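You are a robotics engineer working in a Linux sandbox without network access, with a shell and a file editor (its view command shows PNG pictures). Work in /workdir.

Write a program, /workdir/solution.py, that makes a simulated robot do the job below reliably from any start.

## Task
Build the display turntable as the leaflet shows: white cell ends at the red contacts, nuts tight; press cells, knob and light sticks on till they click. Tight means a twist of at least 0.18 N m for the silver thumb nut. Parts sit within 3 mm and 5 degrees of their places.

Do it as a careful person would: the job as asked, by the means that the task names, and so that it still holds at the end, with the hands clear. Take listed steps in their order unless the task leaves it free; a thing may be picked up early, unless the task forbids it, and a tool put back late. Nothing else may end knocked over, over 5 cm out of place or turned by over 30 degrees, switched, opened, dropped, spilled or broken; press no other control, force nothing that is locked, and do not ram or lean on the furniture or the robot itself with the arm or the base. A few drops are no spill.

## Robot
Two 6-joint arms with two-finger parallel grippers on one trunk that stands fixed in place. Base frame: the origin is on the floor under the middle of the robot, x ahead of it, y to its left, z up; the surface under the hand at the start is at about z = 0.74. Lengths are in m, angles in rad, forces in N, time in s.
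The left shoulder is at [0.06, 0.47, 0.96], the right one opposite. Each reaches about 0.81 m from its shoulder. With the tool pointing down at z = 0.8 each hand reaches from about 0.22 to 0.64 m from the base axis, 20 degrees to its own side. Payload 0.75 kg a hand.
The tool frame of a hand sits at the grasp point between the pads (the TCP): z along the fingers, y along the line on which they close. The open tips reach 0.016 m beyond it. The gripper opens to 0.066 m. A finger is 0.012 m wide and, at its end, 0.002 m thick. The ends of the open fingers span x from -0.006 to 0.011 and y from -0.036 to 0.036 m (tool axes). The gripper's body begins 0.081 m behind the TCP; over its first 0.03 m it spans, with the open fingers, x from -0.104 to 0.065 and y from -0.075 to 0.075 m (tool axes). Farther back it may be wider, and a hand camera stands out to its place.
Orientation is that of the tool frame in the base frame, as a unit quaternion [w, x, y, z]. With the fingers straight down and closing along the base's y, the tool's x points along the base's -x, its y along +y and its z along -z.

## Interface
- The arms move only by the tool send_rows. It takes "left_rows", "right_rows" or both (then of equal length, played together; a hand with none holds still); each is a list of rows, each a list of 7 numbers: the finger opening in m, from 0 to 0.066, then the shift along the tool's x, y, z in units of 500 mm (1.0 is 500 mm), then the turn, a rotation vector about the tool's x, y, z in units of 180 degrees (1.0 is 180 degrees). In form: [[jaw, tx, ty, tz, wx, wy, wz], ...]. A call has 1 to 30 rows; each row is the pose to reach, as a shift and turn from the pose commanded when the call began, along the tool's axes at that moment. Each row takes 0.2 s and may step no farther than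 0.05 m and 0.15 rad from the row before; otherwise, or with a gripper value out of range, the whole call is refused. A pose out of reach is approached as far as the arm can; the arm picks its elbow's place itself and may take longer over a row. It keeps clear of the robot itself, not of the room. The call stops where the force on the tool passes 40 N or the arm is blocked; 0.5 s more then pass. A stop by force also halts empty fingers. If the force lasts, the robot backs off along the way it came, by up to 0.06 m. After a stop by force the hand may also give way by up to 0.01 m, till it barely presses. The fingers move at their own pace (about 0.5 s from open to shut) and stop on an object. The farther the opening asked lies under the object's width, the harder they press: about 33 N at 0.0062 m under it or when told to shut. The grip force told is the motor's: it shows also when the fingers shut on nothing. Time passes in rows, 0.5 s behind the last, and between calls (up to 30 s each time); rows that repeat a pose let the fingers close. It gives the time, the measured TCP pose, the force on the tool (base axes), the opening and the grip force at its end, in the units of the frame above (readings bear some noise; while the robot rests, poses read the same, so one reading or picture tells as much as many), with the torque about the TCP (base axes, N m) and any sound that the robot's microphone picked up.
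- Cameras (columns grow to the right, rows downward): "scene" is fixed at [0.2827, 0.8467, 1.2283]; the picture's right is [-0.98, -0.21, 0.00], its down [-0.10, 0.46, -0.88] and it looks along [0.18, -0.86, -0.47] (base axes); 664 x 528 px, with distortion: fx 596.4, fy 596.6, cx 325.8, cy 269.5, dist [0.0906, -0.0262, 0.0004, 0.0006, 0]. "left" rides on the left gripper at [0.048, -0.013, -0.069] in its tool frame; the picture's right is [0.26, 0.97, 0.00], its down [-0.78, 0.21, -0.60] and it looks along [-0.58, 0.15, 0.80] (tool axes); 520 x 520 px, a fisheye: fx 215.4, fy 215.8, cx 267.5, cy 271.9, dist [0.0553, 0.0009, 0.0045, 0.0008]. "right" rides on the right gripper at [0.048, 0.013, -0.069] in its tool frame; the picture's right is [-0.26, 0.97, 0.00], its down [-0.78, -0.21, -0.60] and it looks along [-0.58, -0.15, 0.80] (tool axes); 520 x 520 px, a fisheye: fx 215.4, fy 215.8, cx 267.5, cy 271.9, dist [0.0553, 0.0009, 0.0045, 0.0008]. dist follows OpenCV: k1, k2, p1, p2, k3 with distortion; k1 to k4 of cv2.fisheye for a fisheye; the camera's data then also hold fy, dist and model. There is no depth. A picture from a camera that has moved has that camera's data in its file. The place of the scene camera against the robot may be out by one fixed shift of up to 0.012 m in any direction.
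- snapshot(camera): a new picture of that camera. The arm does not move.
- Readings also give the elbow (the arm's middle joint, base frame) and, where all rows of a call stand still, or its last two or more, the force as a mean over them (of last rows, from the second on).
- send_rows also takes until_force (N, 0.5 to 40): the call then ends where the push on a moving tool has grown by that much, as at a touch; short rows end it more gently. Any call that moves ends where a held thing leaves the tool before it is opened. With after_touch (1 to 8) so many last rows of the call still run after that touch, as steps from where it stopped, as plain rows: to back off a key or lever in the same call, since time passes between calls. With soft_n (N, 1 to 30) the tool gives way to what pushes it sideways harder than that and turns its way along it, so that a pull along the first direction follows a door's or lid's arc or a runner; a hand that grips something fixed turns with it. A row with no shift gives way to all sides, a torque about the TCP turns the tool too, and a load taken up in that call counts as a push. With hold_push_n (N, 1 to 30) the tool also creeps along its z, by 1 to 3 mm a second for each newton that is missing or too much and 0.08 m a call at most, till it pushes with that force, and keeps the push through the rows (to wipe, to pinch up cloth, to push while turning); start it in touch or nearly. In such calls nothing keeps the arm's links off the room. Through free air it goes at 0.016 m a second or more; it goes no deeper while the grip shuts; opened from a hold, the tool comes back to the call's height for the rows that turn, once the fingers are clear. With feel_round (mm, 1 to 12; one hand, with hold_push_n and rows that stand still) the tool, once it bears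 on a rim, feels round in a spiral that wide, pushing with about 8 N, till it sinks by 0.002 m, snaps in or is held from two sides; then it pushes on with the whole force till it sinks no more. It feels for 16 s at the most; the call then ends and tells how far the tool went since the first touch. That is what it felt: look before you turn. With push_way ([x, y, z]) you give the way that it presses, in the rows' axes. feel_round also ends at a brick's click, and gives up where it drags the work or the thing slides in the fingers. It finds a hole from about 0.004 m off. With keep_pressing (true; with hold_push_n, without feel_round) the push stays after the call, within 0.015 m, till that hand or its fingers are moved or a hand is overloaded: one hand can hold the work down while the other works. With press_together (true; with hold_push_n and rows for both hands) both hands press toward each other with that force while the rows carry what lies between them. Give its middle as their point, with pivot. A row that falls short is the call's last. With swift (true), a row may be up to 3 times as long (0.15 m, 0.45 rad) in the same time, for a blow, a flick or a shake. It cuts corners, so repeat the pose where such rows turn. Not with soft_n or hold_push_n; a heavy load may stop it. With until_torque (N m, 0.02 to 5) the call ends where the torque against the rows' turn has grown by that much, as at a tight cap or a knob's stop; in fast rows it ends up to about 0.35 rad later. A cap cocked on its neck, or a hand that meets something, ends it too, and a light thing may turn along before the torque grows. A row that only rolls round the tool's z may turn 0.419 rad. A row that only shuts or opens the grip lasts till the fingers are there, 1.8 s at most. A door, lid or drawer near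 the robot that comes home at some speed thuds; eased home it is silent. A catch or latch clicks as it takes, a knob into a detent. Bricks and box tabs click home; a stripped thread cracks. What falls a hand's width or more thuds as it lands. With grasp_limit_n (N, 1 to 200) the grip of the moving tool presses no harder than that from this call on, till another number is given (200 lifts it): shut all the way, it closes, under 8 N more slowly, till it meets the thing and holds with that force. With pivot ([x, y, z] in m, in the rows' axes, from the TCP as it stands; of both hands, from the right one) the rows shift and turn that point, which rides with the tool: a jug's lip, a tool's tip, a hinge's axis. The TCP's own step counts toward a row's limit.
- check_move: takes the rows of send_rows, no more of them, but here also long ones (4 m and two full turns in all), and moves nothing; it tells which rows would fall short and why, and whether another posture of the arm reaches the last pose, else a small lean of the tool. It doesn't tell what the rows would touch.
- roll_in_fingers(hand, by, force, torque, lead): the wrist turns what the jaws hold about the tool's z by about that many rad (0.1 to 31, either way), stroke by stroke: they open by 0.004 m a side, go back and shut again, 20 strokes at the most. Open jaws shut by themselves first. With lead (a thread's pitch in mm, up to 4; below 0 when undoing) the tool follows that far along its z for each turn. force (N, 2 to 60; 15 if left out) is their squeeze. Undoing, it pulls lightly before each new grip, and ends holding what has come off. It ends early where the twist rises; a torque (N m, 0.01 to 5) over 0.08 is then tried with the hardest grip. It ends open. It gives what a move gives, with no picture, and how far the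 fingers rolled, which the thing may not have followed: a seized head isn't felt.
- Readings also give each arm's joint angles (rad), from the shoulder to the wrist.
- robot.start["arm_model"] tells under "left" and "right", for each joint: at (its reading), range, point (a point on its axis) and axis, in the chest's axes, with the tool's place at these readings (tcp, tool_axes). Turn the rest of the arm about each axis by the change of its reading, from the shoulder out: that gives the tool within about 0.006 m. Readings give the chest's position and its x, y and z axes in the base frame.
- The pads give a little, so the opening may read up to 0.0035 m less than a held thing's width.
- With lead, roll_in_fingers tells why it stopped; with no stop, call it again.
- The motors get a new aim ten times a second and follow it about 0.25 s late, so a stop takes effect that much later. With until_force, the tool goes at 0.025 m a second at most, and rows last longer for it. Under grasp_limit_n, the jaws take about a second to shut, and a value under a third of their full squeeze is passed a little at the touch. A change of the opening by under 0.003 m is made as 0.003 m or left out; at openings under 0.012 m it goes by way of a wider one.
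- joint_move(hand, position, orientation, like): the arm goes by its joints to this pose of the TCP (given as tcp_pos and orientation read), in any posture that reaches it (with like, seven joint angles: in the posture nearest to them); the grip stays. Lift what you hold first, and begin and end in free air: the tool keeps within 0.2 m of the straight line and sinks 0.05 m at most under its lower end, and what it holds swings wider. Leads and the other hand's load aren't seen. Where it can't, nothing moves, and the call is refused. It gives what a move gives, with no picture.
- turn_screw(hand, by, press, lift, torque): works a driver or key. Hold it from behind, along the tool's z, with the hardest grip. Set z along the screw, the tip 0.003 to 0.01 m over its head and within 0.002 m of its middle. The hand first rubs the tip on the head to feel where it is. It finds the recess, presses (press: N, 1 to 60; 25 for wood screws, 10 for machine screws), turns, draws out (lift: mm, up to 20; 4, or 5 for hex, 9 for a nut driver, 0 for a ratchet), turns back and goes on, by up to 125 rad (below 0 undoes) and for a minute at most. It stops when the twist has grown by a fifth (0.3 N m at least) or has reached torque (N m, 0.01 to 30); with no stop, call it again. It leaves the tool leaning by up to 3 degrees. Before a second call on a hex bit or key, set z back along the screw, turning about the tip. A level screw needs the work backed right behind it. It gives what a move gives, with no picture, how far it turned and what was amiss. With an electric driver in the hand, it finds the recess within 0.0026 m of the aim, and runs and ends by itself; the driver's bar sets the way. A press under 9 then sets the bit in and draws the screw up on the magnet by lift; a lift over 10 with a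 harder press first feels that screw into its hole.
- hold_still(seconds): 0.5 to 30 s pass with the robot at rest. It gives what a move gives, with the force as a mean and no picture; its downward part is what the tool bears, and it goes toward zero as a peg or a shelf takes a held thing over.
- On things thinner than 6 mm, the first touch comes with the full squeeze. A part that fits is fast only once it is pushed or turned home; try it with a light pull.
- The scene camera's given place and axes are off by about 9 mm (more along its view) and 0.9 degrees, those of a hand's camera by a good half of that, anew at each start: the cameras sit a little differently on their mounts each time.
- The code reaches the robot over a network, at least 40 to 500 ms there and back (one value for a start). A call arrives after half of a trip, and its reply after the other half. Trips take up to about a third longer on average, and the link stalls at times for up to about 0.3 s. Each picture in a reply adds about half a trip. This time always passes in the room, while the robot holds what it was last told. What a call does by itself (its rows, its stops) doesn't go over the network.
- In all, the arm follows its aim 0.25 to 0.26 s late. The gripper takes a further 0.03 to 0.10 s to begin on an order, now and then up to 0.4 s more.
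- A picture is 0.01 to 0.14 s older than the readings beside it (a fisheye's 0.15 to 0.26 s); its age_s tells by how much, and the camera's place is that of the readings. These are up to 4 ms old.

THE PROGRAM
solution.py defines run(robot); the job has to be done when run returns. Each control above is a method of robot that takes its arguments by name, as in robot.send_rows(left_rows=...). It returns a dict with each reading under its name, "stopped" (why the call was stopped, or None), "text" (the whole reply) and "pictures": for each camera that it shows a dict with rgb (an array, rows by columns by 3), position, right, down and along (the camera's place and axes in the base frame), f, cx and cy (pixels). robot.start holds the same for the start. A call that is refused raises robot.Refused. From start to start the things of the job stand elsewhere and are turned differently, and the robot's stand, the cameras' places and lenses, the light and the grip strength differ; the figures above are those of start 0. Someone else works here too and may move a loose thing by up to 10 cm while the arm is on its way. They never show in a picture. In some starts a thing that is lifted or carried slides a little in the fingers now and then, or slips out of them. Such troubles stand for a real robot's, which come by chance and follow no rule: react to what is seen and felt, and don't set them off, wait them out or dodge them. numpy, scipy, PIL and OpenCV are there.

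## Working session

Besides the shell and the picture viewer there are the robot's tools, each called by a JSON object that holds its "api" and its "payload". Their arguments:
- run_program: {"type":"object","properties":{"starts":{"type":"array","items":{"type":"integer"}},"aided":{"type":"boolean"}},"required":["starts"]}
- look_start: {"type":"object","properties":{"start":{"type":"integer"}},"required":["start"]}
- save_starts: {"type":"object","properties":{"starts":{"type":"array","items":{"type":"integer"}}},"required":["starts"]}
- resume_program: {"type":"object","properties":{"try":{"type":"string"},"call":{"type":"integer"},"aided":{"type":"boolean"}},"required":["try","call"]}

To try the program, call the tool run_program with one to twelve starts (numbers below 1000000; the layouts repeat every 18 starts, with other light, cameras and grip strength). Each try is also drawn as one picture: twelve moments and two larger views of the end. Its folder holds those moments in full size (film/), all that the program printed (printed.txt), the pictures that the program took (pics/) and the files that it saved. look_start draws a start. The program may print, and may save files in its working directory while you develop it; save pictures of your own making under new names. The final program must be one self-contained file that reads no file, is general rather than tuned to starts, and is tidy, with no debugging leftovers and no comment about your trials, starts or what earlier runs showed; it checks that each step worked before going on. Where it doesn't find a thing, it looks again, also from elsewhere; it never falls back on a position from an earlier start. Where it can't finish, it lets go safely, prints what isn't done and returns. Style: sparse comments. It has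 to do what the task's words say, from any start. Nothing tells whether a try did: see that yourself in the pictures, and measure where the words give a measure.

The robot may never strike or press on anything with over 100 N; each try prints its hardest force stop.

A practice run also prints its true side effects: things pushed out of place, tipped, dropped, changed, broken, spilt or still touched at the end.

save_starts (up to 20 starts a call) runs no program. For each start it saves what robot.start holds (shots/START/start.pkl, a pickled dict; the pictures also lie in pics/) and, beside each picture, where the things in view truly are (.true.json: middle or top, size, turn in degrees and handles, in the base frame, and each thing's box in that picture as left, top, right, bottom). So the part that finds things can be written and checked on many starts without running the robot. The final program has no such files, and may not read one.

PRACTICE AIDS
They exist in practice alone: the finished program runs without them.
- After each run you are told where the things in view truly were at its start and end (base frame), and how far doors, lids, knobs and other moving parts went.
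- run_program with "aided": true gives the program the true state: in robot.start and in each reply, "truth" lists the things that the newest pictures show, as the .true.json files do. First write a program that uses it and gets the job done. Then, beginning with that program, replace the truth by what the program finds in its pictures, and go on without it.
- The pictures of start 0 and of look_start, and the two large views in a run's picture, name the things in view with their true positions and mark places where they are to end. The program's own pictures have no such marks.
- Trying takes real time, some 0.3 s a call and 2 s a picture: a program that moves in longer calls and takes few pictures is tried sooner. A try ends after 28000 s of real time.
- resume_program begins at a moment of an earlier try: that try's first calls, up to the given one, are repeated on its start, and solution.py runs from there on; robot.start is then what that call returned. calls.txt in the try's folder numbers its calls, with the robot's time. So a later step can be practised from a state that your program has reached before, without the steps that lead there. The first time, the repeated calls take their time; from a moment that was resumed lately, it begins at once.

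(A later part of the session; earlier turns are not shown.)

```bash
cd /workdir; cat src/l_build.py
```

```text
# ---------------------------------------------------------------- handling parts

LIFT = 0.03
PECKS = np.array([(-0.7, 0), (-1.5, 0), (-1.5, -1.3), (-1.5, 1.3), (-0.7, 0), (-2, -2.4), (-2, 2.4), (-3.5, 0), (-1.5, 0.6), (0.5, -0.6)]) * MM
WIGGLE = np.array([(0, 0, 50), (0, 0, -50), (0, 0, 0), (0.7, 0, 0), (0, 0.7, 0), (-0.7, 0, 0), (0, -0.7, 0), (0, 0, 0)]) * 1e-3
HAND_OVER = [seat(x, y, 50) for x, y in [(a * i, b * j) for a, b in ((48, 42), (68, 32)) for i in SIDES for j in SIDES] + [(-45, -62), (0, -68)]]
ROLL_LIMIT = 2.9


class Handler(Porter):
    """Takes parts up, feels them into their seats and lets them go."""

    def choose(self, hands, part, grips, T, target):
        """The first hand and its best hold that suit both the pick at T and the seat at target, with the twins of both poses."""
        best, scene = (np.inf, None, None, None, None), self.scene()
        for hand in hands:
            for hold in grips if best[0] == np.inf else ():
                first, source = best_twin(hand, part, T, hold, scene, 0.025, part.ajar + 0.005)
                if first < best[0]:
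                    second, goal = best_twin(hand, part, target, hold, scene, part.entry + 0.012, part.ajar)
                    best = min(best, (first + second, hand, hold, source, goal), key=lambda option: option[0])
        return best[1:]

    def fetch(self, kind, at, hands, grips):
        """Picks up a part of this kind; returns the twin of its seat that suits the hold."""
        part = PARTS[kind]
        for _ in range(8):
            if self.astray or not self.places(kind):
                self.astray = False
                self.search(kind, self.last_seen)
            if part.tilt(self.places(kind)[0]) > 8 * DEG and self.set_right(kind, self.places(kind)[0]):
                continue
            for guess in self.places(kind):
                hand, hold, T, goal = self.choose(hands, part, grips, guess, self.rig.T @ at)
                if hand:
                    break
            if not hand:
                note('no hold', part.name, guess[:3, 3] / MM)
                if len(hands) == 1:
                    self.hand_over(kind, hands[0])
                elif not self.set_right(kind, guess):
                    self.forget(guess)
                    self.rejected.append(guess)
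                continue
            self.forget(guess)
            self.travel(hand, hand.raised(T @ hold, (T @ hold)[2, 3] + 0.035))
            rise, lean = (2.5, 3) if kind in ('deck', 'platter') else (1, 1)
            found = locate(hand.look(), part.body, T, [4, 4, rise], [lean, lean, 5 if len(part.rests) > 1 else 0.1], self.scene())
            note('pick', part.name, found.score, found.count, (found.T - T)[:3, 3] / MM, 'lean', np.arccos(-(T @ hold)[2, 2]) / DEG, hand.side)
            if found.score < 0.4:
                self.rejected.append(guess)
            elif self.grasp(hand, part, found.T, hold):
                self.source, self.astray = (kind, found.T), False
                hand.rise(LIFT)
                return inv(self.rig.T) @ goal
        raise Trouble(f'the {part.name} cannot be picked up')

    def pinch(self, hand, kind, T):
        """The kind of hold and the tool pose with which a tumbled part is best taken and turned, or None."""
        options, scene = [], [item for item in self.scene() if item[1] is not T]
        for part in TUMBLED.get(kind, ()):
            for frame in (T @ across for across in part.grips if abs((T @ across)[2, 1]) < 0.4):
                for R, back in ((leaning(frame[:3, 1], tilt), back) for tilt in LEANS for back in (0, 3.5)):
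                    tool = pose(frame[:3, 3] - R @ (PINCH + back * MM * UP), R)
                    if headroom(tool) > 0 and (cost := 0.3 * strain(hand, tool, 0.03)) < np.inf:
                        options.append((cost + back / 3 + min(cost for cost, _ in landings(part, inv(T) @ tool)), part, tool))

        def hindrance(part, tool):
            points = gripper_points(min(part.ajar + 0.005, OPEN))
            return max(crowding(lifted(tool, height), points, [*scene, (part.body, T)]) for height in (0, 0.012, 0.03))

        return cheapest(options, hindrance)[1]

    def landing(self):
        """The tool pose that puts the held part down on a flat, free place, as near to lying right as the wrist allows."""
        (hand, part, hold), scene = self.held, self.scene()
        lane = [np.array([self.front + x, y, -4 * MM]) for x in np.arange(0.08, 0.35, 0.05) for y in (self.gap[0] + 0.045, self.gap[1] - 0.045)]
        flats = [(p, (max(span(self.hands[part.side], pose(p)) - 0.54, 0) / 0.04) ** 2 + 2 * (p[2] < 0)) for p in self.flats + lane
                 if clearance(pose(p + (TRAY_Z + 0.025) * UP), np.zeros((1, 3)), scene) > 0.018 and self.ground(p) < p[2] + 0.5 * MM]
        options = [(cost + far + 0.3 * strain(hand, T, 0.03), T) for cost, tool in landings(part, hold)
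                   for p, far in flats for twin in ROUND for T in [pose(p) @ twin @ tool]]
        points = np.vstack([gripper_points(part.ajar), apply(inv(hold), part.body.rim)])
        best = cheapest(options, lambda T: crowding(lifted(T, 4 * MM), points, scene))[1]
        if not best:
            raise Trouble(f'there is no room for the {part.name}')
        return best[0]

    def set_right(self, kind, T):
        """Takes a part that has tumbled or is hemmed in across its body and puts it down anew; tells whether there was a way."""
        for hand in self.preferred(PARTS[kind]):
            if best := self.pinch(hand, kind, T):
                break
        else:
            return False
        part, tool = best
        hold, high = inv(T) @ tool, TABLE_Z + 0.15
        self.forget(T)
        self.travel(hand, hand.raised(tool, tool[2, 3] + 0.035), high)
        found = locate(hand.look(), part.body, T, 2.5, 3, self.scene())
        note('pinch', part.name, hand.side, 'tilt', lean_of(T) / DEG, 'lean', np.arccos(-tool[2, 2]) / DEG, tool[:3, :3][2], part.width / MM, found.score, (found.T - T)[:3, 3] / MM)
        T = pose(apply(found.T, part.body.middle) - apply(T, part.body.middle)) @ T if found.score > 0.45 else T
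        if self.grasp(hand, part, T, hold):
            self.source = kind, T
            hand.rise(LIFT)
            tool = self.landing()
            note('landing', tool[:3, 3] / MM, 'lean', np.arccos(-tool[2, 2]) / DEG, 'left', part.tilt(tool @ inv(self.held[2])) / DEG)
            self.travel(hand, lifted(tool, 0.025), high)
            hand.settle(lifted(tool, 0.012), 1 * MM, 3)
            hand.line(tool, 0.005)
            note('  landed', hand.miss(tool) / MM, hand.force)
            self.last_seen = tool[:3, 3]
            self.release(hand, part)
        hand.rise(high - hand.tool[2, 3])
        return True

    def hand_over(self, kind, taker):
        """Puts a nut down on the deck, where this hand can take it from straight above."""
        giver = next(hand for hand in self.hands.values() if hand is not taker)
        at = min(HAND_OVER, key=lambda at: max(span(taker, self.rig.T @ at), span(giver, self.rig.T @ at) - 0.06))
        at = self.fetch(kind, at, [giver, taker], upright(4))
        self.set_down(kind, self.rig.T @ at)

    def grasp(self, hand, part, T, hold):
        """Comes down on the part at T and shuts the fingers; tells whether they hold it."""
        hand.jaw, above = min(part.ajar + 0.005, OPEN), lifted(T @ hold, 0.022)
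        hand.follow(hand.path(hand.tool, above) + hand.path(above, T @ hold))
        hand.settle(T @ hold, 1 * MM, 3)
        if norm(hand.miss(T @ hold)) < 7 * MM:
            hand.set_jaw(0)
        note('  gripped', hand.miss(T @ hold) / MM, hand.width / MM)
        if part.fills(hand.width):
            self.held = hand, part, squared(inv(T) @ hand.tool, hold)
        else:
            self.release(hand, part)
        return bool(self.held)

    def prop(self, hand):
        """Stands the backdrop's foot against one wall of its slot and tips it that way, as it would not stay upright between them."""
        wall = hand.tool[:3, 1]
        p0 = hand.tool
        hand.rub([[*wall[:2] * 2.5 * MM, 0]], 0.5)
        p1 = hand.tool
        hand.bear(5)
        hand.relax()
        T = hand.tool @ pose([0, 1.7 * MM, 0])
        p2 = hand.tool
        hand.set_jaw(hand.width + 0.0033)
        p3 = hand.tool
        for _ in range(3):
            if wall @ hand.miss(T) < -0.7 * MM:
                hand.nudge(T)
        note('  prop', *[(inv(p0) @ p)[:3, 3] / MM for p in (p1, p2, p3, hand.tool)])

    def release(self, hand, part):
        hand.relax()
        if part.body is BACKDROP:
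            self.prop(hand)
        hand.set_jaw(max(part.ajar, hand.width + 0.005))
        self.held = None
        hand.rise(0.025)
        hand.set_jaw(OPEN)

    def set_down(self, kind, place):
        hand, part, hold = self.held
        self.travel(hand, hand.raised(place @ hold, (place @ hold)[2, 3] + 0.022))
        self.refit(hand.look())
        T = place @ self.held[2]
        hand.settle(lifted(T, 0.016), 1 * MM, 3)
        hand.line(T, 0.005)
        self.sink(hand, part, T)
        self.release(hand, part)
        self.loose.insert(0, (kind, place))

    def refit(self, view):
        """Measures how the held part sits in the fingers."""
        hand, part, hold = self.held
        if not part.fills(hand.width):
            raise Trouble(f'the {part.name} has slipped')
        pinch, scene = inv(hand.mount) @ pose(PINCH), staged(view, self.scene())
        pivots = (0, -4, 4, -8, 8) if part.tall else (0,)
        starts = [pinch @ pose(R=rot_y(pivot * DEG)) @ pose(-PINCH) @ inv(hold) for pivot in pivots]
        for shift, turn, least in (((2, 0.4, 1.2), (1, 3, 1), 0.47), ((4, 0.5, 5), (2, 9, 2), 0.4)):
            doubt = freedom(pinch, np.array(shift) * MM, np.array(turn) * DEG * [0.35 if part.tall else 1, 1, 1])
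            found = max((view.fit_body(part.body, start, doubt, scene) for start in starts), key=lambda found: found.score)
            fitted = inv(hand.mount @ found.T)
            log_fit(view, part.body, found, self.scene())
            note('  in hand', found.score, found.count, (inv(fitted) - inv(hold))[:3, 3] / MM, rotvec(fitted[:3, :3].T @ hold[:3, :3]) / DEG)
            if found.score > least:
                self.held = hand, part, fitted
                return

    def sight(self, at):
        """Measures the held part and the base afresh; returns the tool pose that seats the part."""
        hand, part, _ = self.held
        for _ in range(2):
            view = hand.look()
            self.refit(view)
            before = self.rig.T
            load = [(part.body, hand.tool @ inv(self.held[2]))]
            if part.body is DECK or self.rig.see(view, others=load) or self.rig.see(view, 8, 4, load):
                note('  base', LOG[-1]['score'], LOG[-1]['count'], (self.rig.T @ at - before @ at)[:3, 3] / MM)
                return self.rig.T @ at @ self.held[2]
            note('  BASE UNSEEN', LOG[-1]['score'])
            hand.rise(0.025)
        raise Trouble('the base has moved')

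    def feel(self, hand, T, axes, line, entry):
        """Slides the part out and back over its seat, bearing lightly; tells whether it has sunk, stuck or slid."""
        way, rim, stalls, last = 1, 0, 0, np.inf
        for k in range(10):
            along, across, height = axes @ hand.miss(T)
            rim, stalls, last = max(rim, height), (stalls + 1) * (k > 1 and abs(along - last) < 0.25 * MM), along
            if height < max(entry - 3.3 * MM, rim - 1.6 * MM):
                return 'sunk'
            if stalls > 1:
                return 'stuck'
            if way < 0 and along < -2.2 * MM:
                break
            way = -1 if along > 1.6 * MM else way
            step = np.array([way * (1.4 + 0.7 * stalls) * MM, np.clip(line - across, -MM, MM)]) * (k > 0)
            hand.rub([[*(step @ axes[:2, :2]), 0]], 2.5)
            note('    rub', axes @ hand.miss(T) / MM)
        return 'slid'

    def caught(self, hand):
        """Gives the nut its first turn and tries it with a light pull."""
        hand.roll(-ROLL_LIMIT * hand.sign, hand.bearing(3))
        height = hand.tool[2, 3]
        hand.bear(-5)
        note('  pull', (hand.tool[2, 3] - height) / MM, hand.force)
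        return hand.tool[2, 3] - height < 4 * MM

    def lower(self, at):
        """Sets the held part into its seat, feeling for it wherever it lands on the rim."""
        hand, part, hold = self.held
        T, nut = self.rig.T @ at @ hold, part.body is NUT
        self.travel(hand, hand.raised(T, T[2, 3] + part.entry + 0.014))
        out = unit((T[:3, 3] - shoulder(hand.sign)) * [1, 1, 0])
        if part.body is BACKDROP:
            out = self.rig.T[:3, 1] * np.sign(self.rig.T[:3, 1] @ out)
        axes = np.array([out, np.cross(UP, out), UP])
        for aside in PECKS:
            T = self.sight(at)
            aim = pose(T[:3, 3] + (aside - [1.3 * MM * nut, 0]) @ axes[:2], T[:3, :3])
            hand.line(lifted(aim, part.entry + 0.004))
            hand.settle(lifted(aim, part.entry + 0.004), 1.1 * MM, 2)
            over = axes @ hand.miss(T) / MM
            hand.line(lifted(aim, part.entry - 0.004), 0.004)
            note('  peck', over, axes @ hand.miss(T) / MM, hand.force[2])
            felt = self.feel(hand, T, axes, aside[1], part.entry)
            if nut:
                if felt != 'slid' and self.caught(hand):
                    return T
            elif felt == 'sunk' and self.seat(hand, part, T) and (part.body is not BACKDROP or self.slotted(at)):
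                return T
            hand.rise(max(part.entry + 0.014 - hand.miss(T)[2], 0.003))
        raise Trouble(f'the {part.name} does not go into its seat')

    def sink(self, hand, part, T):
        """Lets the part down as its seat guides it; tells whether it got to T, or to where a catch takes it."""
        stalls = 0
        while hand.miss(T)[2] > 1 * MM:
            height = hand.miss(T)[2]
            if height > 2.5 * MM:
                hand.line(lifted(hand.tool, -min(height, 6 * MM)), 0.005)
            for force in (4, 6, 8):
                if hand.miss(T)[2] > max(height - 2 * MM, 1 * MM):
                    hand.bear(force, T)
            note('    sink', hand.miss(T) / MM, hand.force[2])
            if hand.miss(T)[2] > height - 1 * MM:
                if hand.miss(T)[2] < (5.5 if part.click else 3) * MM:
                    break
                stalls += 1
                if stalls > 4 or part.tall:
                    return False
                hand.rub(WIGGLE * stalls, 4)
                note('  wiggle', hand.miss(T) / MM)
        return True

    def seat(self, hand, part, T):
        """Brings the held part down into its seat; tells whether it may be let go."""
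        if not self.sink(hand, part, T):
            return False
        for force in range(9, part.click + 1, 4) or [6] * part.tall:
            if not hand.clicked:
                hand.bear(force, T)
                note('  push', force, hand.miss(T) / MM, hand.force)
        hand.relax()
        return hand.clicked or not (part.click and part.tall)

    def slotted(self, at):
        """Whether the held backdrop is seen between the walls of its slot, and not with a corner on one."""
        self.sight(at)
        hand, _, hold = self.held
        T = inv(self.rig.T @ at) @ hand.tool @ inv(hold)
        note('  level', T[:3, 3] / MM, T[:3, 2] / DEG)
        return abs(T[1, 3]) < 2.5 * MM and abs(T[0, 2]) < 3 * DEG

    def press(self, hand, top):
        """Presses on a point with the fingertips, until there is a click."""
        R = hand.tool[:3, :3]
        T = pose(top - R @ TIP, R)
        hand.jaw = 0.008
        hand.line(lifted(T, 0.012))
        hand.settle(lifted(T, 0.01), 1 * MM, 2)
        hand.line(lifted(T, -0.002), 0.006)
        for force in (12, 18, 24, 30):
            if not hand.clicked and hand.miss(T)[2] > -5 * MM:
                hand.bear(force, T)
                note('  bear', force, hand.miss(T) / MM, hand.force)
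        hand.relax()
        hand.rise(0.02)
        hand.set_jaw(OPEN)
```

```bash
cd /workdir; cat src/m_job.py; cat dev/t10.py dev/ins.py dev/x11.py dev/x6.py
```

```text
# ---------------------------------------------------------------- the job

TURN, PITCH = 2 * np.pi, 1 * MM
SLOT_POSES = [pose(R=rot([lean * DEG, 0, 0])) for lean in (0, -3.5, 3.5, -7, 7)]
SLOT_POSES += [pose(np.array([-5 * way, 0, 4.7]) * MM, rot_y(5 * way * DEG)) for way in SIDES]
STANCES = {0: STEPS[:1], 1: STEPS[1:3], 2: STEPS[2:3], 3: STEPS[3:]}


class Task:
    """One step of the leaflet and how far it has come."""

    def __init__(self, kind, at):
        self.kind, self.part, self.at, self.hand = kind, PARTS[kind], at, None
        self.hold, self.fast, self.angle, self.twists = None, False, 0, []


class Builder(Handler):
    def __init__(self, robot):
        super().__init__(robot)
        self.faults = Trouble, robot.Refused, np.linalg.LinAlgError

    def screw(self, task):
        """Turns the held nut until it is tight. Near the end it goes in small steps, lest the nut be wrung out of the fingers."""
        hand, twists = task.hand, task.twists
        first, last = 2.0 * hand.sign, -ROLL_LIMIT * hand.sign
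        hand.bear(3)
        centre, aim = hand.tool[:3, 3], hand.aim
        while task.angle > -3 * TURN:
            while True:
                side, before = hand.tool[:3, 1], hand.q[5]
                centre = centre + side * (side @ (hand.tool[:3, 3] - centre))
                rise = np.array(twists[-3:]) - np.median(twists[:7]) if twists else np.zeros(1)
                if rise[-1] > 0.27 or rise.min() > 0.2:
                    note('  tight', task.angle / TURN, np.median(twists[:7]), np.array(twists[-6:]) * 100)
                    return
                if abs(last - hand.aim[5]) < 0.05:
                    break
                step = max(task.angle - 0.5 * TURN, 0.3 if rise[-1] < 0.08 else 0.15)
                hand.roll(hand.aim[5] - hand.sign * min(step, abs(last - hand.aim[5])), aim)
                task.angle -= abs(hand.q[5] - before)
                centre[2] -= abs(hand.q[5] - before) / TURN * PITCH
                twists.append(hand.torque[2])
            hand.set_jaw(0.034)
            hand.roll(first, hand.slack())
            hand.settle(hand.aimed(centre, 0, -hand.sign * first), 0.8 * MM, 3)
            hand.set_jaw(0)
            if not task.part.fills(hand.width):
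                raise Trouble('the nut has left the fingers')
            aim = hand.slack()
        task.hold = None
        raise Trouble('the nut does not come tight')

    def take(self, task):
        left, right = self.hands.values()
        task.hand = None
        if len(self.rig.built) in STANCES:
            self.arrange(STANCES[len(self.rig.built)])
        if task.kind == 'deck':
            self.relocate()
        hands, target = self.preferred(task.part), self.rig.T @ task.at
        if task.kind == 'nut':
            hands = [right if span(left, target) > max(span(right, target), 0.575) else left]
        task.at = self.fetch(task.kind, task.at, hands, task.part.grips)
        task.hand = self.held[0]

    def insert(self, task):
        hand = task.hand
        hand.clicked = task.fast = False
        T = self.lower(task.at)
        task.hold, task.angle, task.twists = self.held[2], 6.25 * TURN - abs(hand.q[5] - hand.joints(T)[5]), []

    def fasten(self, task):
        """Brings a part that is in its seat home, and lets it go."""
        hand, part, T, nut = task.hand, task.part, self.rig.T @ task.at, task.kind == 'nut'
        if not self.held:
            self.travel(hand, hand.raised(T @ task.hold, (T @ task.hold)[2, 3] + 0.035))
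            if not self.grasp(hand, part, lifted(T, max(task.angle, 0) / TURN * PITCH * nut), task.hold):
                task.hold, self.last_seen, self.astray = None, T[:3, 3], True
                raise Trouble(f'the {part.name} has left its seat')
            if not nut:
                self.seat(hand, part, T @ task.hold)
        if nut:
            self.screw(task)
        self.release(hand, part)
        if part.click and not (hand.clicked or part.tall):
            corners = apply(T, part.body.corners())
            self.press(hand, np.r_[corners[:, :2].mean(0), corners[:, 2].max()])
        task.fast = hand.clicked or not part.click

    def sighted(self, task, view):
        """Where a view shows the part against its seat, or None."""
        body = task.part.body
        if body is BACKDROP:
            starts, shift = SLOT_POSES, [2.5, 1, 1.5]
        else:
            starts, shift = [np.eye(4)], [1.5, 1.5, 2]
            self.rig.see(view, others=[(body, self.rig.T @ task.at)])
        T = self.rig.T @ task.at
        fits = [locate(view, body, T @ start, shift, [1.5, 1.5, 1], self.scene(), T[:3, :3]) for start in starts]
        found = max(fits, key=lambda found: found.score * found.count ** 0.5)
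        note('  check', found.score, found.count, (found.T - T)[:3, 3] / MM, rotvec(T[:3, :3].T @ found.T[:3, :3]) / DEG)
        return found.T if found.score > 0.4 else None

    def sits(self, task):
        """Whether the part is seen in its place. One that only leans or stands high is gripped again, any other is fetched anew."""
        hand, seen = task.hand, None
        for spin in (None, 0.8, -0.8):
            view = hand.look() if spin is None else self.watch(hand, (self.rig.T @ task.at)[:3, 3], 0.2, 0.3, spin)
            seen, T = self.sighted(task, view), self.rig.T @ task.at
            if seen is not None:
                off, axis = seen[:3, 3] - T[:3, 3], (inv(T) @ seen)[:3, 2]
                if norm(off[:2]) < 3 * MM and off[2] < 3.5 * MM and norm(axis[:2]) < (2.4 if task.kind == 'backdrop' else 5) * DEG:
                    return True
                if task.kind == 'backdrop' and norm(off) < 4 * MM and abs(axis[0]) < 1.5 * DEG:
                    task.fast = False
                    return False
        if task.kind == 'nut':
            task.fast = seen is None
            return task.fast
        task.hold, task.fast, self.last_seen, self.astray = None, False, T[:3, 3], seen is None
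        self.loose[:0] = [(task.kind, seen)] * (seen is not None)
        return False

    def install(self, task):
        if task.hold is None:
            if not self.held:
                self.take(task)
            self.insert(task)
            checkpoint(self, 'entered', task)
        if not task.fast:
            self.fasten(task)
        if not (task.hand.clicked and task.part.click or self.sits(task) and task.fast):
            raise Trouble(f'the {task.part.name} is not home yet')
        self.rig.built.append((task.kind, task.at))

    def free_hands(self, task, keep=False):
        """Brings the hands into free air. A part on its way to its seat may be kept, any other is put back."""
        if self.held:
            hand, part, hold = self.held
            if hand is task.hand and hand.clicked and part.click:
                task.hold = hold
            if task.hold is not None or not part.fills(hand.width):
                self.last_seen, self.held, self.astray = hand.tool[:3, 3], None, task.hold is None
        busy = [hand for hand in self.hands.values() if hand.side in self.out]
        empty = [hand for hand in busy if not (self.held and self.held[0] is hand)]
        if empty:
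            play({hand: hand.ramp(hand.aim, hand.slack(), 0.04) for hand in empty})
            set_jaws({hand: hand.width + 0.012 for hand in empty})
        for hand in busy:
            hand.rise(max(TABLE_Z + 0.11 - hand.tool[2, 3], 0.025))
            hand.jump(hand.slack())
        if empty:
            set_jaws(dict.fromkeys(empty, OPEN))
        if self.held and not (keep and self.held[0] is task.hand):
            self.set_down(*self.source)

    def persist(self, step, task):
        """Tries a step again and again, as long as there is hope."""
        for tries in range(8):
            try:
                if tries:
                    self.free_hands(task, tries % 4)
                    if self.front and not task.fast:
                        self.relocate()
                return step()
            except self.faults as fault:
                note('TROUBLE', fault)
                last = fault
        raise Trouble(last)

    def build(self):
        task = Task(*STEPS[0])
        try:
            if not self.front:
                self.persist(self.explore, task)
                checkpoint(self, 'explored')
            for step in STEPS[len(self.rig.built):]:
                task = Task(*step)
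                self.persist(lambda: self.install(task), task)
                checkpoint(self, f'done {len(self.rig.built) - 1}')
            print('The turntable is built.')
        except Trouble as trouble:
            rest = ', '.join(PARTS[kind].name for kind, _ in STEPS[len(self.rig.built):])
            print(f'GAVE UP: {trouble}. Not fitted: {rest}.')
        self.withdraw(task)

    def withdraw(self, task):
        for tries in range(3):
            try:
                if tries or len(self.rig.built) < len(STEPS):
                    self.free_hands(task)
                return self.park(*self.hands.values())
            except self.faults as fault:
                print(f'The hands are not clear yet: {fault}.')


def run(robot):
    Builder(robot).build()
"""judge on the recorded inspections -> res.pkl"""
from ins import *
import multiprocessing as mp
LAB={13:0,39:0,59:0,62:0,63:0,174:0,60:90,119:90,123:90,125:90,14:0,70:0,143:0,184:90}
def true_tilt(i):
    o=D[i]
    if o['truth']: return None if o['kind']=='cell' else o['truth']['tilt']
    return LAB.get(i,-1)
def one(i):
    o=D[i]; job,views=case(o); part=PARTS[o['kind']]; body=SOLIDS.get(part.body,part.body); POSES.clear(); job.rejected=[]; t=time.time()
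    job.judge(part,body,views,o['p'])
    return i,sorted(POSES,key=lambda p:-p[0]),time.time()-t
def inside(o): return o['p'][0]<0.68 and abs(o['p'][1])<0.5
if __name__=='__main__':
    kinds=sys.argv[1].split(','); neg=int(sys.argv[2]) if len(sys.argv)>2 else 0
    I=[i for i,o in enumerate(D) if (o['kind'] in kinds or kinds==['all']) and (true_tilt(i)!=-1 or neg and inside(o) and i%neg==0)]
    with mp.Pool(2) as P: res=P.map(one,I,1)
    old=pickle.load(open('/workdir/dev/res.pkl','rb')) if os.path.exists('/workdir/dev/res.pkl') else {}
    old.update({i:ps for i,ps,_ in res}); pickle.dump(old,open('/workdir/dev/res.pkl','wb'))
    for kind in PARTS:
        out=[];ng=[]
        for i,ps,t in res:
            if D[i]['kind']!=kind: continue
            tt=true_tilt(i)
            if tt==-1: ng.append(f'{i}:{ps[0][0]:.2f}g{ps[0][3]:.1f}' if ps else '-'); continue
            if not ps: out.append(f'{i}:{tt}>NONE'); continue
            got=lean_of(ps[0][1])/DEG; err=abs(got-(90 if tt is None else tt))
            if kind=='wheel': err=min(err,abs(180-got-tt))
            out.append(f"{i}:{tt}>{got:.0f}{'!!' if err>15 else ''} {ps[0][0]:.2f}g{ps[0][3]:.1f}")
        if out or ng: print(kind,' | '.join(out),' NEG',' '.join(ng))
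    print('time',np.mean([t for *_,t in res]))
from off import *
from mont import mont,crop
from mont import norm as bright
from env import overlay
D=pickle.load(open('/workdir/dev/insp.pkl','rb'))
class H:
    def __init__(s,v,setting): s.c,s.mount,s.setting,s.width=v['cam'],v['mount'],setting,v['w']
    def camera(s,q): return s.c
def case(o):
    job=job_at(o['run'],o['state']); views=[]
    for v in o['views']:
        pic=dict(v['pic']); pic['rgb']=cv2.imdecode(pic['rgb'],1); view=View(pic,finger_blockers(v['mount'],v['w'])); view.q=view.call=0
        view.hand=H(v,job.hands['left'].setting); views.append(view)
    return job,views
def tile(view,p,body,T=None,px=150):
    back=inv(view.hand.c); c=view.lens.project(apply(back,p)).round().astype(int); h=int(np.clip(body.size/MM*1.9,26,120))
    return cv2.resize(overlay(view,[] if T is None else [(view.edges(body,back@T),back@T)],tuple(c),h,120/h),(px,px),interpolation=cv2.INTER_AREA)
if __name__=='__main__':
    ims=[];labs=[]
    for i,o in enumerate(D):
        if o['kind'] in sys.argv[1:] and not o['truth']:
            job,views=case(o); ims.append(tile(views[0],o['p'],PARTS[o['kind']].body,px=110)); labs.append(f"{i}")
    mont(ims,'/workdir/dev/m1.png',13,labs)


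def main(robot):
    """drops parts and lets the program fetch them again"""
    job = Builder(PROXY[0])
    job.explore(); checkpoint(job, 'explored')
    rng = np.random.default_rng(int(abs(robot.start['left_tcp_pos'][0]) * 1e5))
    for kind in ORDER:
        at = next(a for k, a in STEPS if k == kind)
        part = PARTS[kind]; hand = job.hands[part.side]; task = Task(kind, at)
        if not job.places(kind): continue
        note('#### case', kind)
        try:
            job.astray = False
            home = job.places(kind)[0]; own = inv(job.rig.T) @ home
            job.fetch(kind, own, [hand, hand], part.grips)
            home = job.source[1]; hold = job.held[2]
            # a drop with the hand leaning, for many awkward falls
            p = home[:3, 3] + rng.uniform(0.15, 0.9) * (job.rig.T[:3, 3] - home[:3, 3]) + [0.02, 0, 0]
            T = hand.aimed(np.r_[p[:2], TABLE_Z + 0.085], 0.1, 0) @ pose(R=rot(np.r_[rng.uniform(-1, 1, 2) * (0.55 if kind not in ('deck', 'platter') else 0), 0]))
            job.travel(hand, hand.raised(T, 0))
            hand.set_jaw(hand.width + 0.01)
        except Trouble as e:
            note('   trouble', e)
        try:
            job.free_hands(task)
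            checkpoint(job, 'dropped')
            job.fetch(kind, own, [hand, job.hands['left' if part.side == 'right' else 'right']], part.grips)
            note('#### HELD', kind)
            place = best_twin(job.held[0], part, home, job.held[2], job.scene(), 0.02, part.ajar)[1]
            job.set_down(kind, job.source[1] if place is None else place)
            note('#### RECOVERED', kind)
        except Exception as e:
            note('#### FAILED', kind, repr(e)[:200])
            if not isinstance(e, Trouble): print(traceback.format_exc()[-700:])
            try: job.free_hands(task)
            except Trouble: pass
        checkpoint(job, 'case done')


ORDER = ['cell', 'green', 'blue', 'nut', 'wheel', 'knob', 'stick', 'orange', 'motor']


def verdict(job):
    """dev: compares the truth with the seats"""
    seen = {}
    for hand in job.hands.values():
        if job.rig.T is not None and not job.held:
            job.watch(hand, job.rig.T[:3, 3] + 0.05 * UP, 0.3); seen[hand.side] = PROXY[0].truth
    job.park(*job.hands.values())
    pickle.dump(seen, open('end.pkl', 'wb'))
    print('built', len(job.rig.built), 'backdrop', [t['tilt'] for tr in seen.values() for t in tr if 'backdrop' in t['name']])


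def main(robot):
    job = Builder(PROXY[0])
    job.build()
    verdict(job)
```

```bash
cd /workdir; cat src/b_models.py | cut -c1-220; cat dev/off.py dev/mont.py
```

```text
# ---------------------------------------------------------------- the kit (mm)

FLOOR = np.array([0.3, 0.28, 0.26])


def box(x0, x1, y0, y1, z0, z1, colour):
    return [min(x0, x1), min(y0, y1), z0, max(x0, x1), max(y0, y1), z1, 0, *colour]


def rod(x, y, r, z0, z1, colour):
    return [x - r, y - r, z0, x + r, y + r, z1, 1, *colour]


class Body:
    """Boxes and upright cylinders. Those given as vague hide what lies behind them, but show no edges."""

    def __init__(self, *pieces, vague=(), shade=0.55, step=3.0):
        a, self.sharp = np.array([*pieces, *vague], float), len(pieces)
        self.lo, self.hi, self.round, self.colour = a[:, :3] * MM, a[:, 3:6] * MM, a[:, 6] > 0, a[:, 7:]
        self.shade, self.step, self.marks = shade, step * MM, None
        self.middle, self.size = self.corners().mean(0), norm(np.ptp(self.corners(), axis=0)) / 2

    def cast(self, origin, rays):
        """Distance and colour of what each ray hits."""
        rays = np.where(np.abs(rays) < 1e-9, 1e-9, rays).astype(np.float32)
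        lo, hi = (self.lo - origin).astype(np.float32), (self.hi - origin).astype(np.float32)
        near, far = [], []
        for k in range(3):
            a, b = lo[:, k] / rays[:, [k]], hi[:, k] / rays[:, [k]]
            near.append(np.minimum(a, b))
            far.append(np.maximum(a, b))
        enter, leave = np.maximum(near[0], near[1]), np.minimum(far[0], far[1])
        middle, radius = (lo + hi)[self.round, :2] / 2, (hi - lo)[self.round, 0] / 2
        flat = (rays[:, :2] ** 2).sum(1, keepdims=True)
        t = rays[:, :2] @ middle.T / flat
        half = t * t - ((middle ** 2).sum(1) - radius ** 2) / flat
        half = np.where(half > 0, np.sqrt(np.abs(half)), -1)
        enter[:, self.round], leave[:, self.round] = t - half, t + half
        first = np.maximum(enter, near[2])
        first[(first > np.minimum(leave, far[2])) | (first < 0)] = 9
        hit = np.arange(len(rays)), first.argmin(1)
        return first[hit], self.colour[hit[1]] * np.where(near[2][hit] > enter[hit], 1, self.shade)[:, None]

    def distance(self, points):
        """Roughly how far the nearest of the points is from the body."""
        offset, half = points[:, None] - (self.lo + self.hi) / 2, (self.hi - self.lo) / 2
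        gap = np.abs(offset) - half
        flat = np.where(self.round, norm(offset[..., :2]) - half[:, 0], gap[..., :2].max(-1))
        return np.maximum(flat, gap[..., 2]).min()

    def pieces(self, shift):
        """Its sharp and its vague pieces, shifted."""
        return np.split(np.c_[(self.lo + shift) / MM, (self.hi + shift) / MM, self.round, self.colour], [self.sharp])

    def corners(self):
        lo, hi = self.lo.min(0), self.hi.max(0)
        return np.array([(x, y, z) for x in (lo[0], hi[0]) for y in (lo[1], hi[1]) for z in (lo[2], hi[2])])

    def ticks(self, length):
        n = int(np.clip(length / self.step, 1, 12 + length / self.step / 2))
        return (np.arange(n) + 0.5) / n

    def fixed_marks(self):
        marks = []
        for i, size in enumerate(self.hi - self.lo):
            levels = (0, 1) if size[2] > 0.5 * MM else (1,)
            if self.round[i]:
                for a in self.ticks(max(np.pi * size[0], 14 * self.step)) * 2 * np.pi:
                    c, s = np.cos(a), np.sin(a)
                    marks += [[i, 0.5 + c / 2, 0.5 + s / 2, z, -s, c, 0] for z in levels]
                continue
            for t in self.ticks(size[0]):
                marks += [[i, t, y, z, 1, 0, 0] for y in (0, 1) for z in levels]
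            for t in self.ticks(size[1]):
                marks += [[i, x, t, z, 0, 1, 0] for x in (0, 1) for z in levels]
            for t in self.ticks(size[2]) if size[2] > 4 * MM else ():
                marks += [[i, x, y, t, 0, 0, 1] for x in (0, 1) for y in (0, 1)]
        return marks

    @cached_property
    def centroid(self):
        volumes = np.prod(self.hi - self.lo, axis=1)
        return volumes @ (self.lo + self.hi) / 2 / volumes.sum()

    @cached_property
    def rim(self):
        return self.outline(np.ones(3))[0]

    def outline(self, eye):
        """Points and tangents of all edges, and of the cylinders' silhouettes as seen from eye."""
        if self.marks is None:
            self.marks = np.array(self.fixed_marks())
        size, marks = self.hi - self.lo, [self.marks]
        for i in np.flatnonzero(self.round & (size[:, 2] > 2 * MM)):
            to_eye = (eye - self.lo[i] - size[i] / 2)[:2]
            spread = np.arccos(min(size[i, 0] / 2 / norm(to_eye), 1))
            for a in np.arctan2(to_eye[1], to_eye[0]) + np.array([-spread, spread]):
                marks.append([[i, 0.5 + np.cos(a) / 2, 0.5 + np.sin(a) / 2, t, 0, 0, 1] for t in self.ticks(size[i, 2])])
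        marks = np.vstack(marks)
        marks = marks[marks[:, 0] < self.sharp]
        i = marks[:, 0].astype(int)
        return self.lo[i] + size[i] * marks[:, 1:4], marks[:, 4:]


WOOD, PLY, PLATE, STEEL = (0.8, 0.72, 0.56), (0.76, 0.61, 0.39), (0.48, 0.49, 0.51), (0.48, 0.48, 0.48)
BLACK, WHITE, RED, HOLE = (0.14, 0.14, 0.14), (0.9, 0.9, 0.86), (0.68, 0.21, 0.17), (0.12, 0.09, 0.06)
YELLOW, TEAL, BLUE, GREEN = (0.81, 0.66, 0.22), (0.16, 0.42, 0.39), (0.23, 0.33, 0.58), (0.21, 0.48, 0.23)
ORANGE, CREAM, SILVER = (0.9, 0.45, 0.14), (0.8, 0.77, 0.62), (0.65, 0.64, 0.6)
GREY, SLATE, GLOSS = (0.42, 0.42, 0.41), (0.33, 0.42, 0.5), (0.2, 0.2, 0.2)

SIDES = (-1, 1)
POSTS = [(90 * i, 68 * j) for i in SIDES for j in SIDES]
PINS = {'orange': (0, 0), 'blue': (22.5, 39), 'green': (58.4, 42.8)}
CRADLE, BEDS = (67.25, -4.3), [(-68, 22), (-68, -22)]
POCKETS, PEGS, SHAFT, SLOT = [(44, 0), (0, 44), (-44, 0), (0, -44)], [(-88, 0), (88, 0)], (40, -70), (0, 74.5)


def frame(x, y, a, b, wall, z0, z1, colour=BLACK):
    return [piece for k in SIDES for piece in (box(x + k * a, x + k * (a + wall), y - b - wall, y + b + wall, z0, z1, colour),
                                               box(x - a, x + a, y + k * b, y + k * (b + wall), z0, z1, colour))]


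def tray(colour):
    return Body(box(-163.7, 163.7, -128.7, 128.7, 0, 4, colour), *frame(0, 0, 163.7, 128.7, 2.6, 0, 11.5, colour), shade=0.7, step=5)


def cradle(x, y):
    ends = [box(x - 17.6, x + 17.6, y + 30 * j, y + 32.6 * j, 5, 12.5, BLACK) for j in SIDES]
    return ends + [box(x + 15 * i, x + 17.6 * i, y + 12.4 * j, y + 30 * j, 5, 12.5, BLACK) for i in SIDES for j in SIDES]


def cell_holder(x, y):
    contacts = [box(x + 26.1 * i, x + 29.6 * i, y - 7.5, y + 7.5, 5, 26.8, RED if i > 0 else BLACK) for i in SIDES]
    clips = [box(x + 16.3 * i, x + 21.8 * i, y + 13.45 * j, y + 16 * j, 5, 22, BLACK) for i in SIDES for j in SIDES]
    return [box(x - 22, x + 22, y - 7, y + 7, 5, 9.2, BLACK), *contacts, *clips]


def idler(radius, colour):
    return Body(rod(0, 0, radius, 0, 7, colour), rod(0, 0, 7.9, 7, 19.8, colour), rod(0, 0, 3.25, -0.05, 19.85, BLACK), step=2)


TABLE = Body(box(-2000, 2000, -2000, 2000, -20, 0, WOOD))
LEFT_TRAY, RIGHT_TRAY = tray(SLATE), tray(GREY)
BASE = Body(box(-105, 105, -85, 85, 0, 5, PLATE), box(-35, 35, -79, -65, 5, 5.2, WHITE),
            *[rod(*at, *size, STEEL) for at in POSTS for size in ((6.9, 5, 45), (2.85, 45, 59))],
            *[rod(*at, *size, STEEL) for at in PINS.values() for size in ((5.9, 5, 23), (2.85, 23, 39))],
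            *cradle(*CRADLE), *cell_holder(*BEDS[0]), *cell_holder(*BEDS[1]))
DECK = Body(box(-105, 105, -85, 85, 0, 5, PLY), rod(0, 0, 14.9, 5, 15.7, BLACK), *frame(*SLOT, 56.2, 2.7, 2.85, 5, 14.5),
            *[rod(*at, 3.6, 5, 5.05, HOLE) for at in POSTS],
            *[piece for x, y in POCKETS for piece in frame(x, y, *((8.7, 7.45) if x else (7.45, 8.7)), 2.85, 5, 9.5)],
            *[rod(*at, 8.8, 5, 8.1, BLACK) for at in PEGS], rod(*SHAFT, 7, 5, 7.8, STEEL), rod(*SHAFT, 2.6, 7.8, 17.6, STEEL),
            vague=[rod(*at, 3.55, 8.1, 16, GLOSS) for at in PEGS])
MOTOR = Body(box(-29, 29, -13.9, 13.9, 0, 15, YELLOW), box(-24.4, 2.3, -10.3, 10.3, 15, 15.1, WHITE),
             rod(20.5, 0, 7.9, 15, 24.8, WHITE), step=2)
CELL = Body(rod(0, 0, 12.5, -24.7, 10.5, TEAL), rod(0, 0, 13.1, 10.5, 24.2, WHITE), shade=0.9, step=2)
ORANGE_GEAR = Body(rod(0, 0, 30.1, 0, 7, ORANGE), rod(0, 0, 7.9, 7, 45, ORANGE), rod(0, 0, 3.25, -0.05, 0, BLACK), shade=1, step=2)
BLUE_GEAR, GREEN_GEAR = idler(15.4, BLUE), idler(21.4, GREEN)
NUT = Body(rod(0, 0, 12.2, 15.8, 16, SILVER), rod(0, 0, 3, 16, 16.05, BLACK), vague=[rod(0, 0, 6, 0, 6, SILVER)], step=2)
WHEEL = Body(rod(0, 0, 6.85, -7.6, 7.6, RED), shade=1, step=1.5)
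KNOB = Body(rod(0, 0, 9.95, 0, 15.8, GLOSS), rod(0, 0, 3, -0.05, 0, (0.03, 0.03, 0.03)), shade=0.5, step=2)
PLATTER = Body(rod(0, 0, 62.8, 0, 6, WHITE), rod(0, 0, 21.7, 6, 23.7, WHITE), rod(0, 0, 19.6, 23.7, 24, GLOSS), shade=1)
STICK = Body(rod(0, 0, 8.8, 0, 18.6, BLACK), rod(0, 0, 7.9, 18.6, 59.4, CREAM), rod(0, 0, 8.15, 59.4, 62.3, BLACK), shade=0.8, step=1.5)
BACKDROP = Body(box(-54.9, 54.9, -1.95, 1.95, 0, 99.7, GREEN), shade=1, step=2)
"""offline job from a checkpoint"""
import os,glob,re,sys
sys.path.insert(0,'/workdir/dev'); os.makedirs('/tmp/off',exist_ok=True); os.chdir('/tmp/off')
open('/tmp/off/all.py','w').write(''.join(open(f).read() for f in sorted(glob.glob('/workdir/src/[a-y]_*.py'))+['/workdir/dev/hooks.py']))
exec(compile(open('/tmp/off/all.py').read(),'/tmp/off/all.py','exec'))
print=say
class Fake:
    start={}; Refused=RuntimeError
def job_at(run,k):
    ks=[int(re.findall(r'\d+',f)[-1]) for f in glob.glob(f'/workdir/runs/{run}/state_*.pkl')]
    job=restore(Fake(),run,max([x for x in ks if x<=k] or [min(ks)]))
    if not hasattr(job,'flats'):
        first=restore(Fake(),run,min(ks))
        job.flats=[T[:3,3]*[1,1,0] for kind,T in first.loose if kind in ('motor','orange','blue','green','knob','nut')]
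    return job
import numpy as np, cv2
from PIL import Image
def norm(im):
    im=im.astype(float); return np.clip((im/np.percentile(im,97))**0.75*235,0,255).astype('u1')
def mont(ims,path,cols=3,labels=None):
    ims=[np.ascontiguousarray(i) for i in ims]
    if labels is not None:
        for i,l in zip(ims,labels): cv2.putText(i,str(l),(4,16),0,0.55,(255,255,0),1,cv2.LINE_AA)
    while len(ims)%cols: ims.append(ims[0]*0)
    Image.fromarray(np.vstack([np.hstack(ims[i:i+cols]) for i in range(0,len(ims),cols)])).save(path)
def crop(im,c,h,s):
    M=np.array([[s,0,-(c[0]-h)*s+(s-1)/2],[0,s,-(c[1]-h)*s+(s-1)/2]],float)
    return cv2.warpAffine(im,M,(int(2*h*s),int(2*h*s)),flags=cv2.INTER_CUBIC)
```

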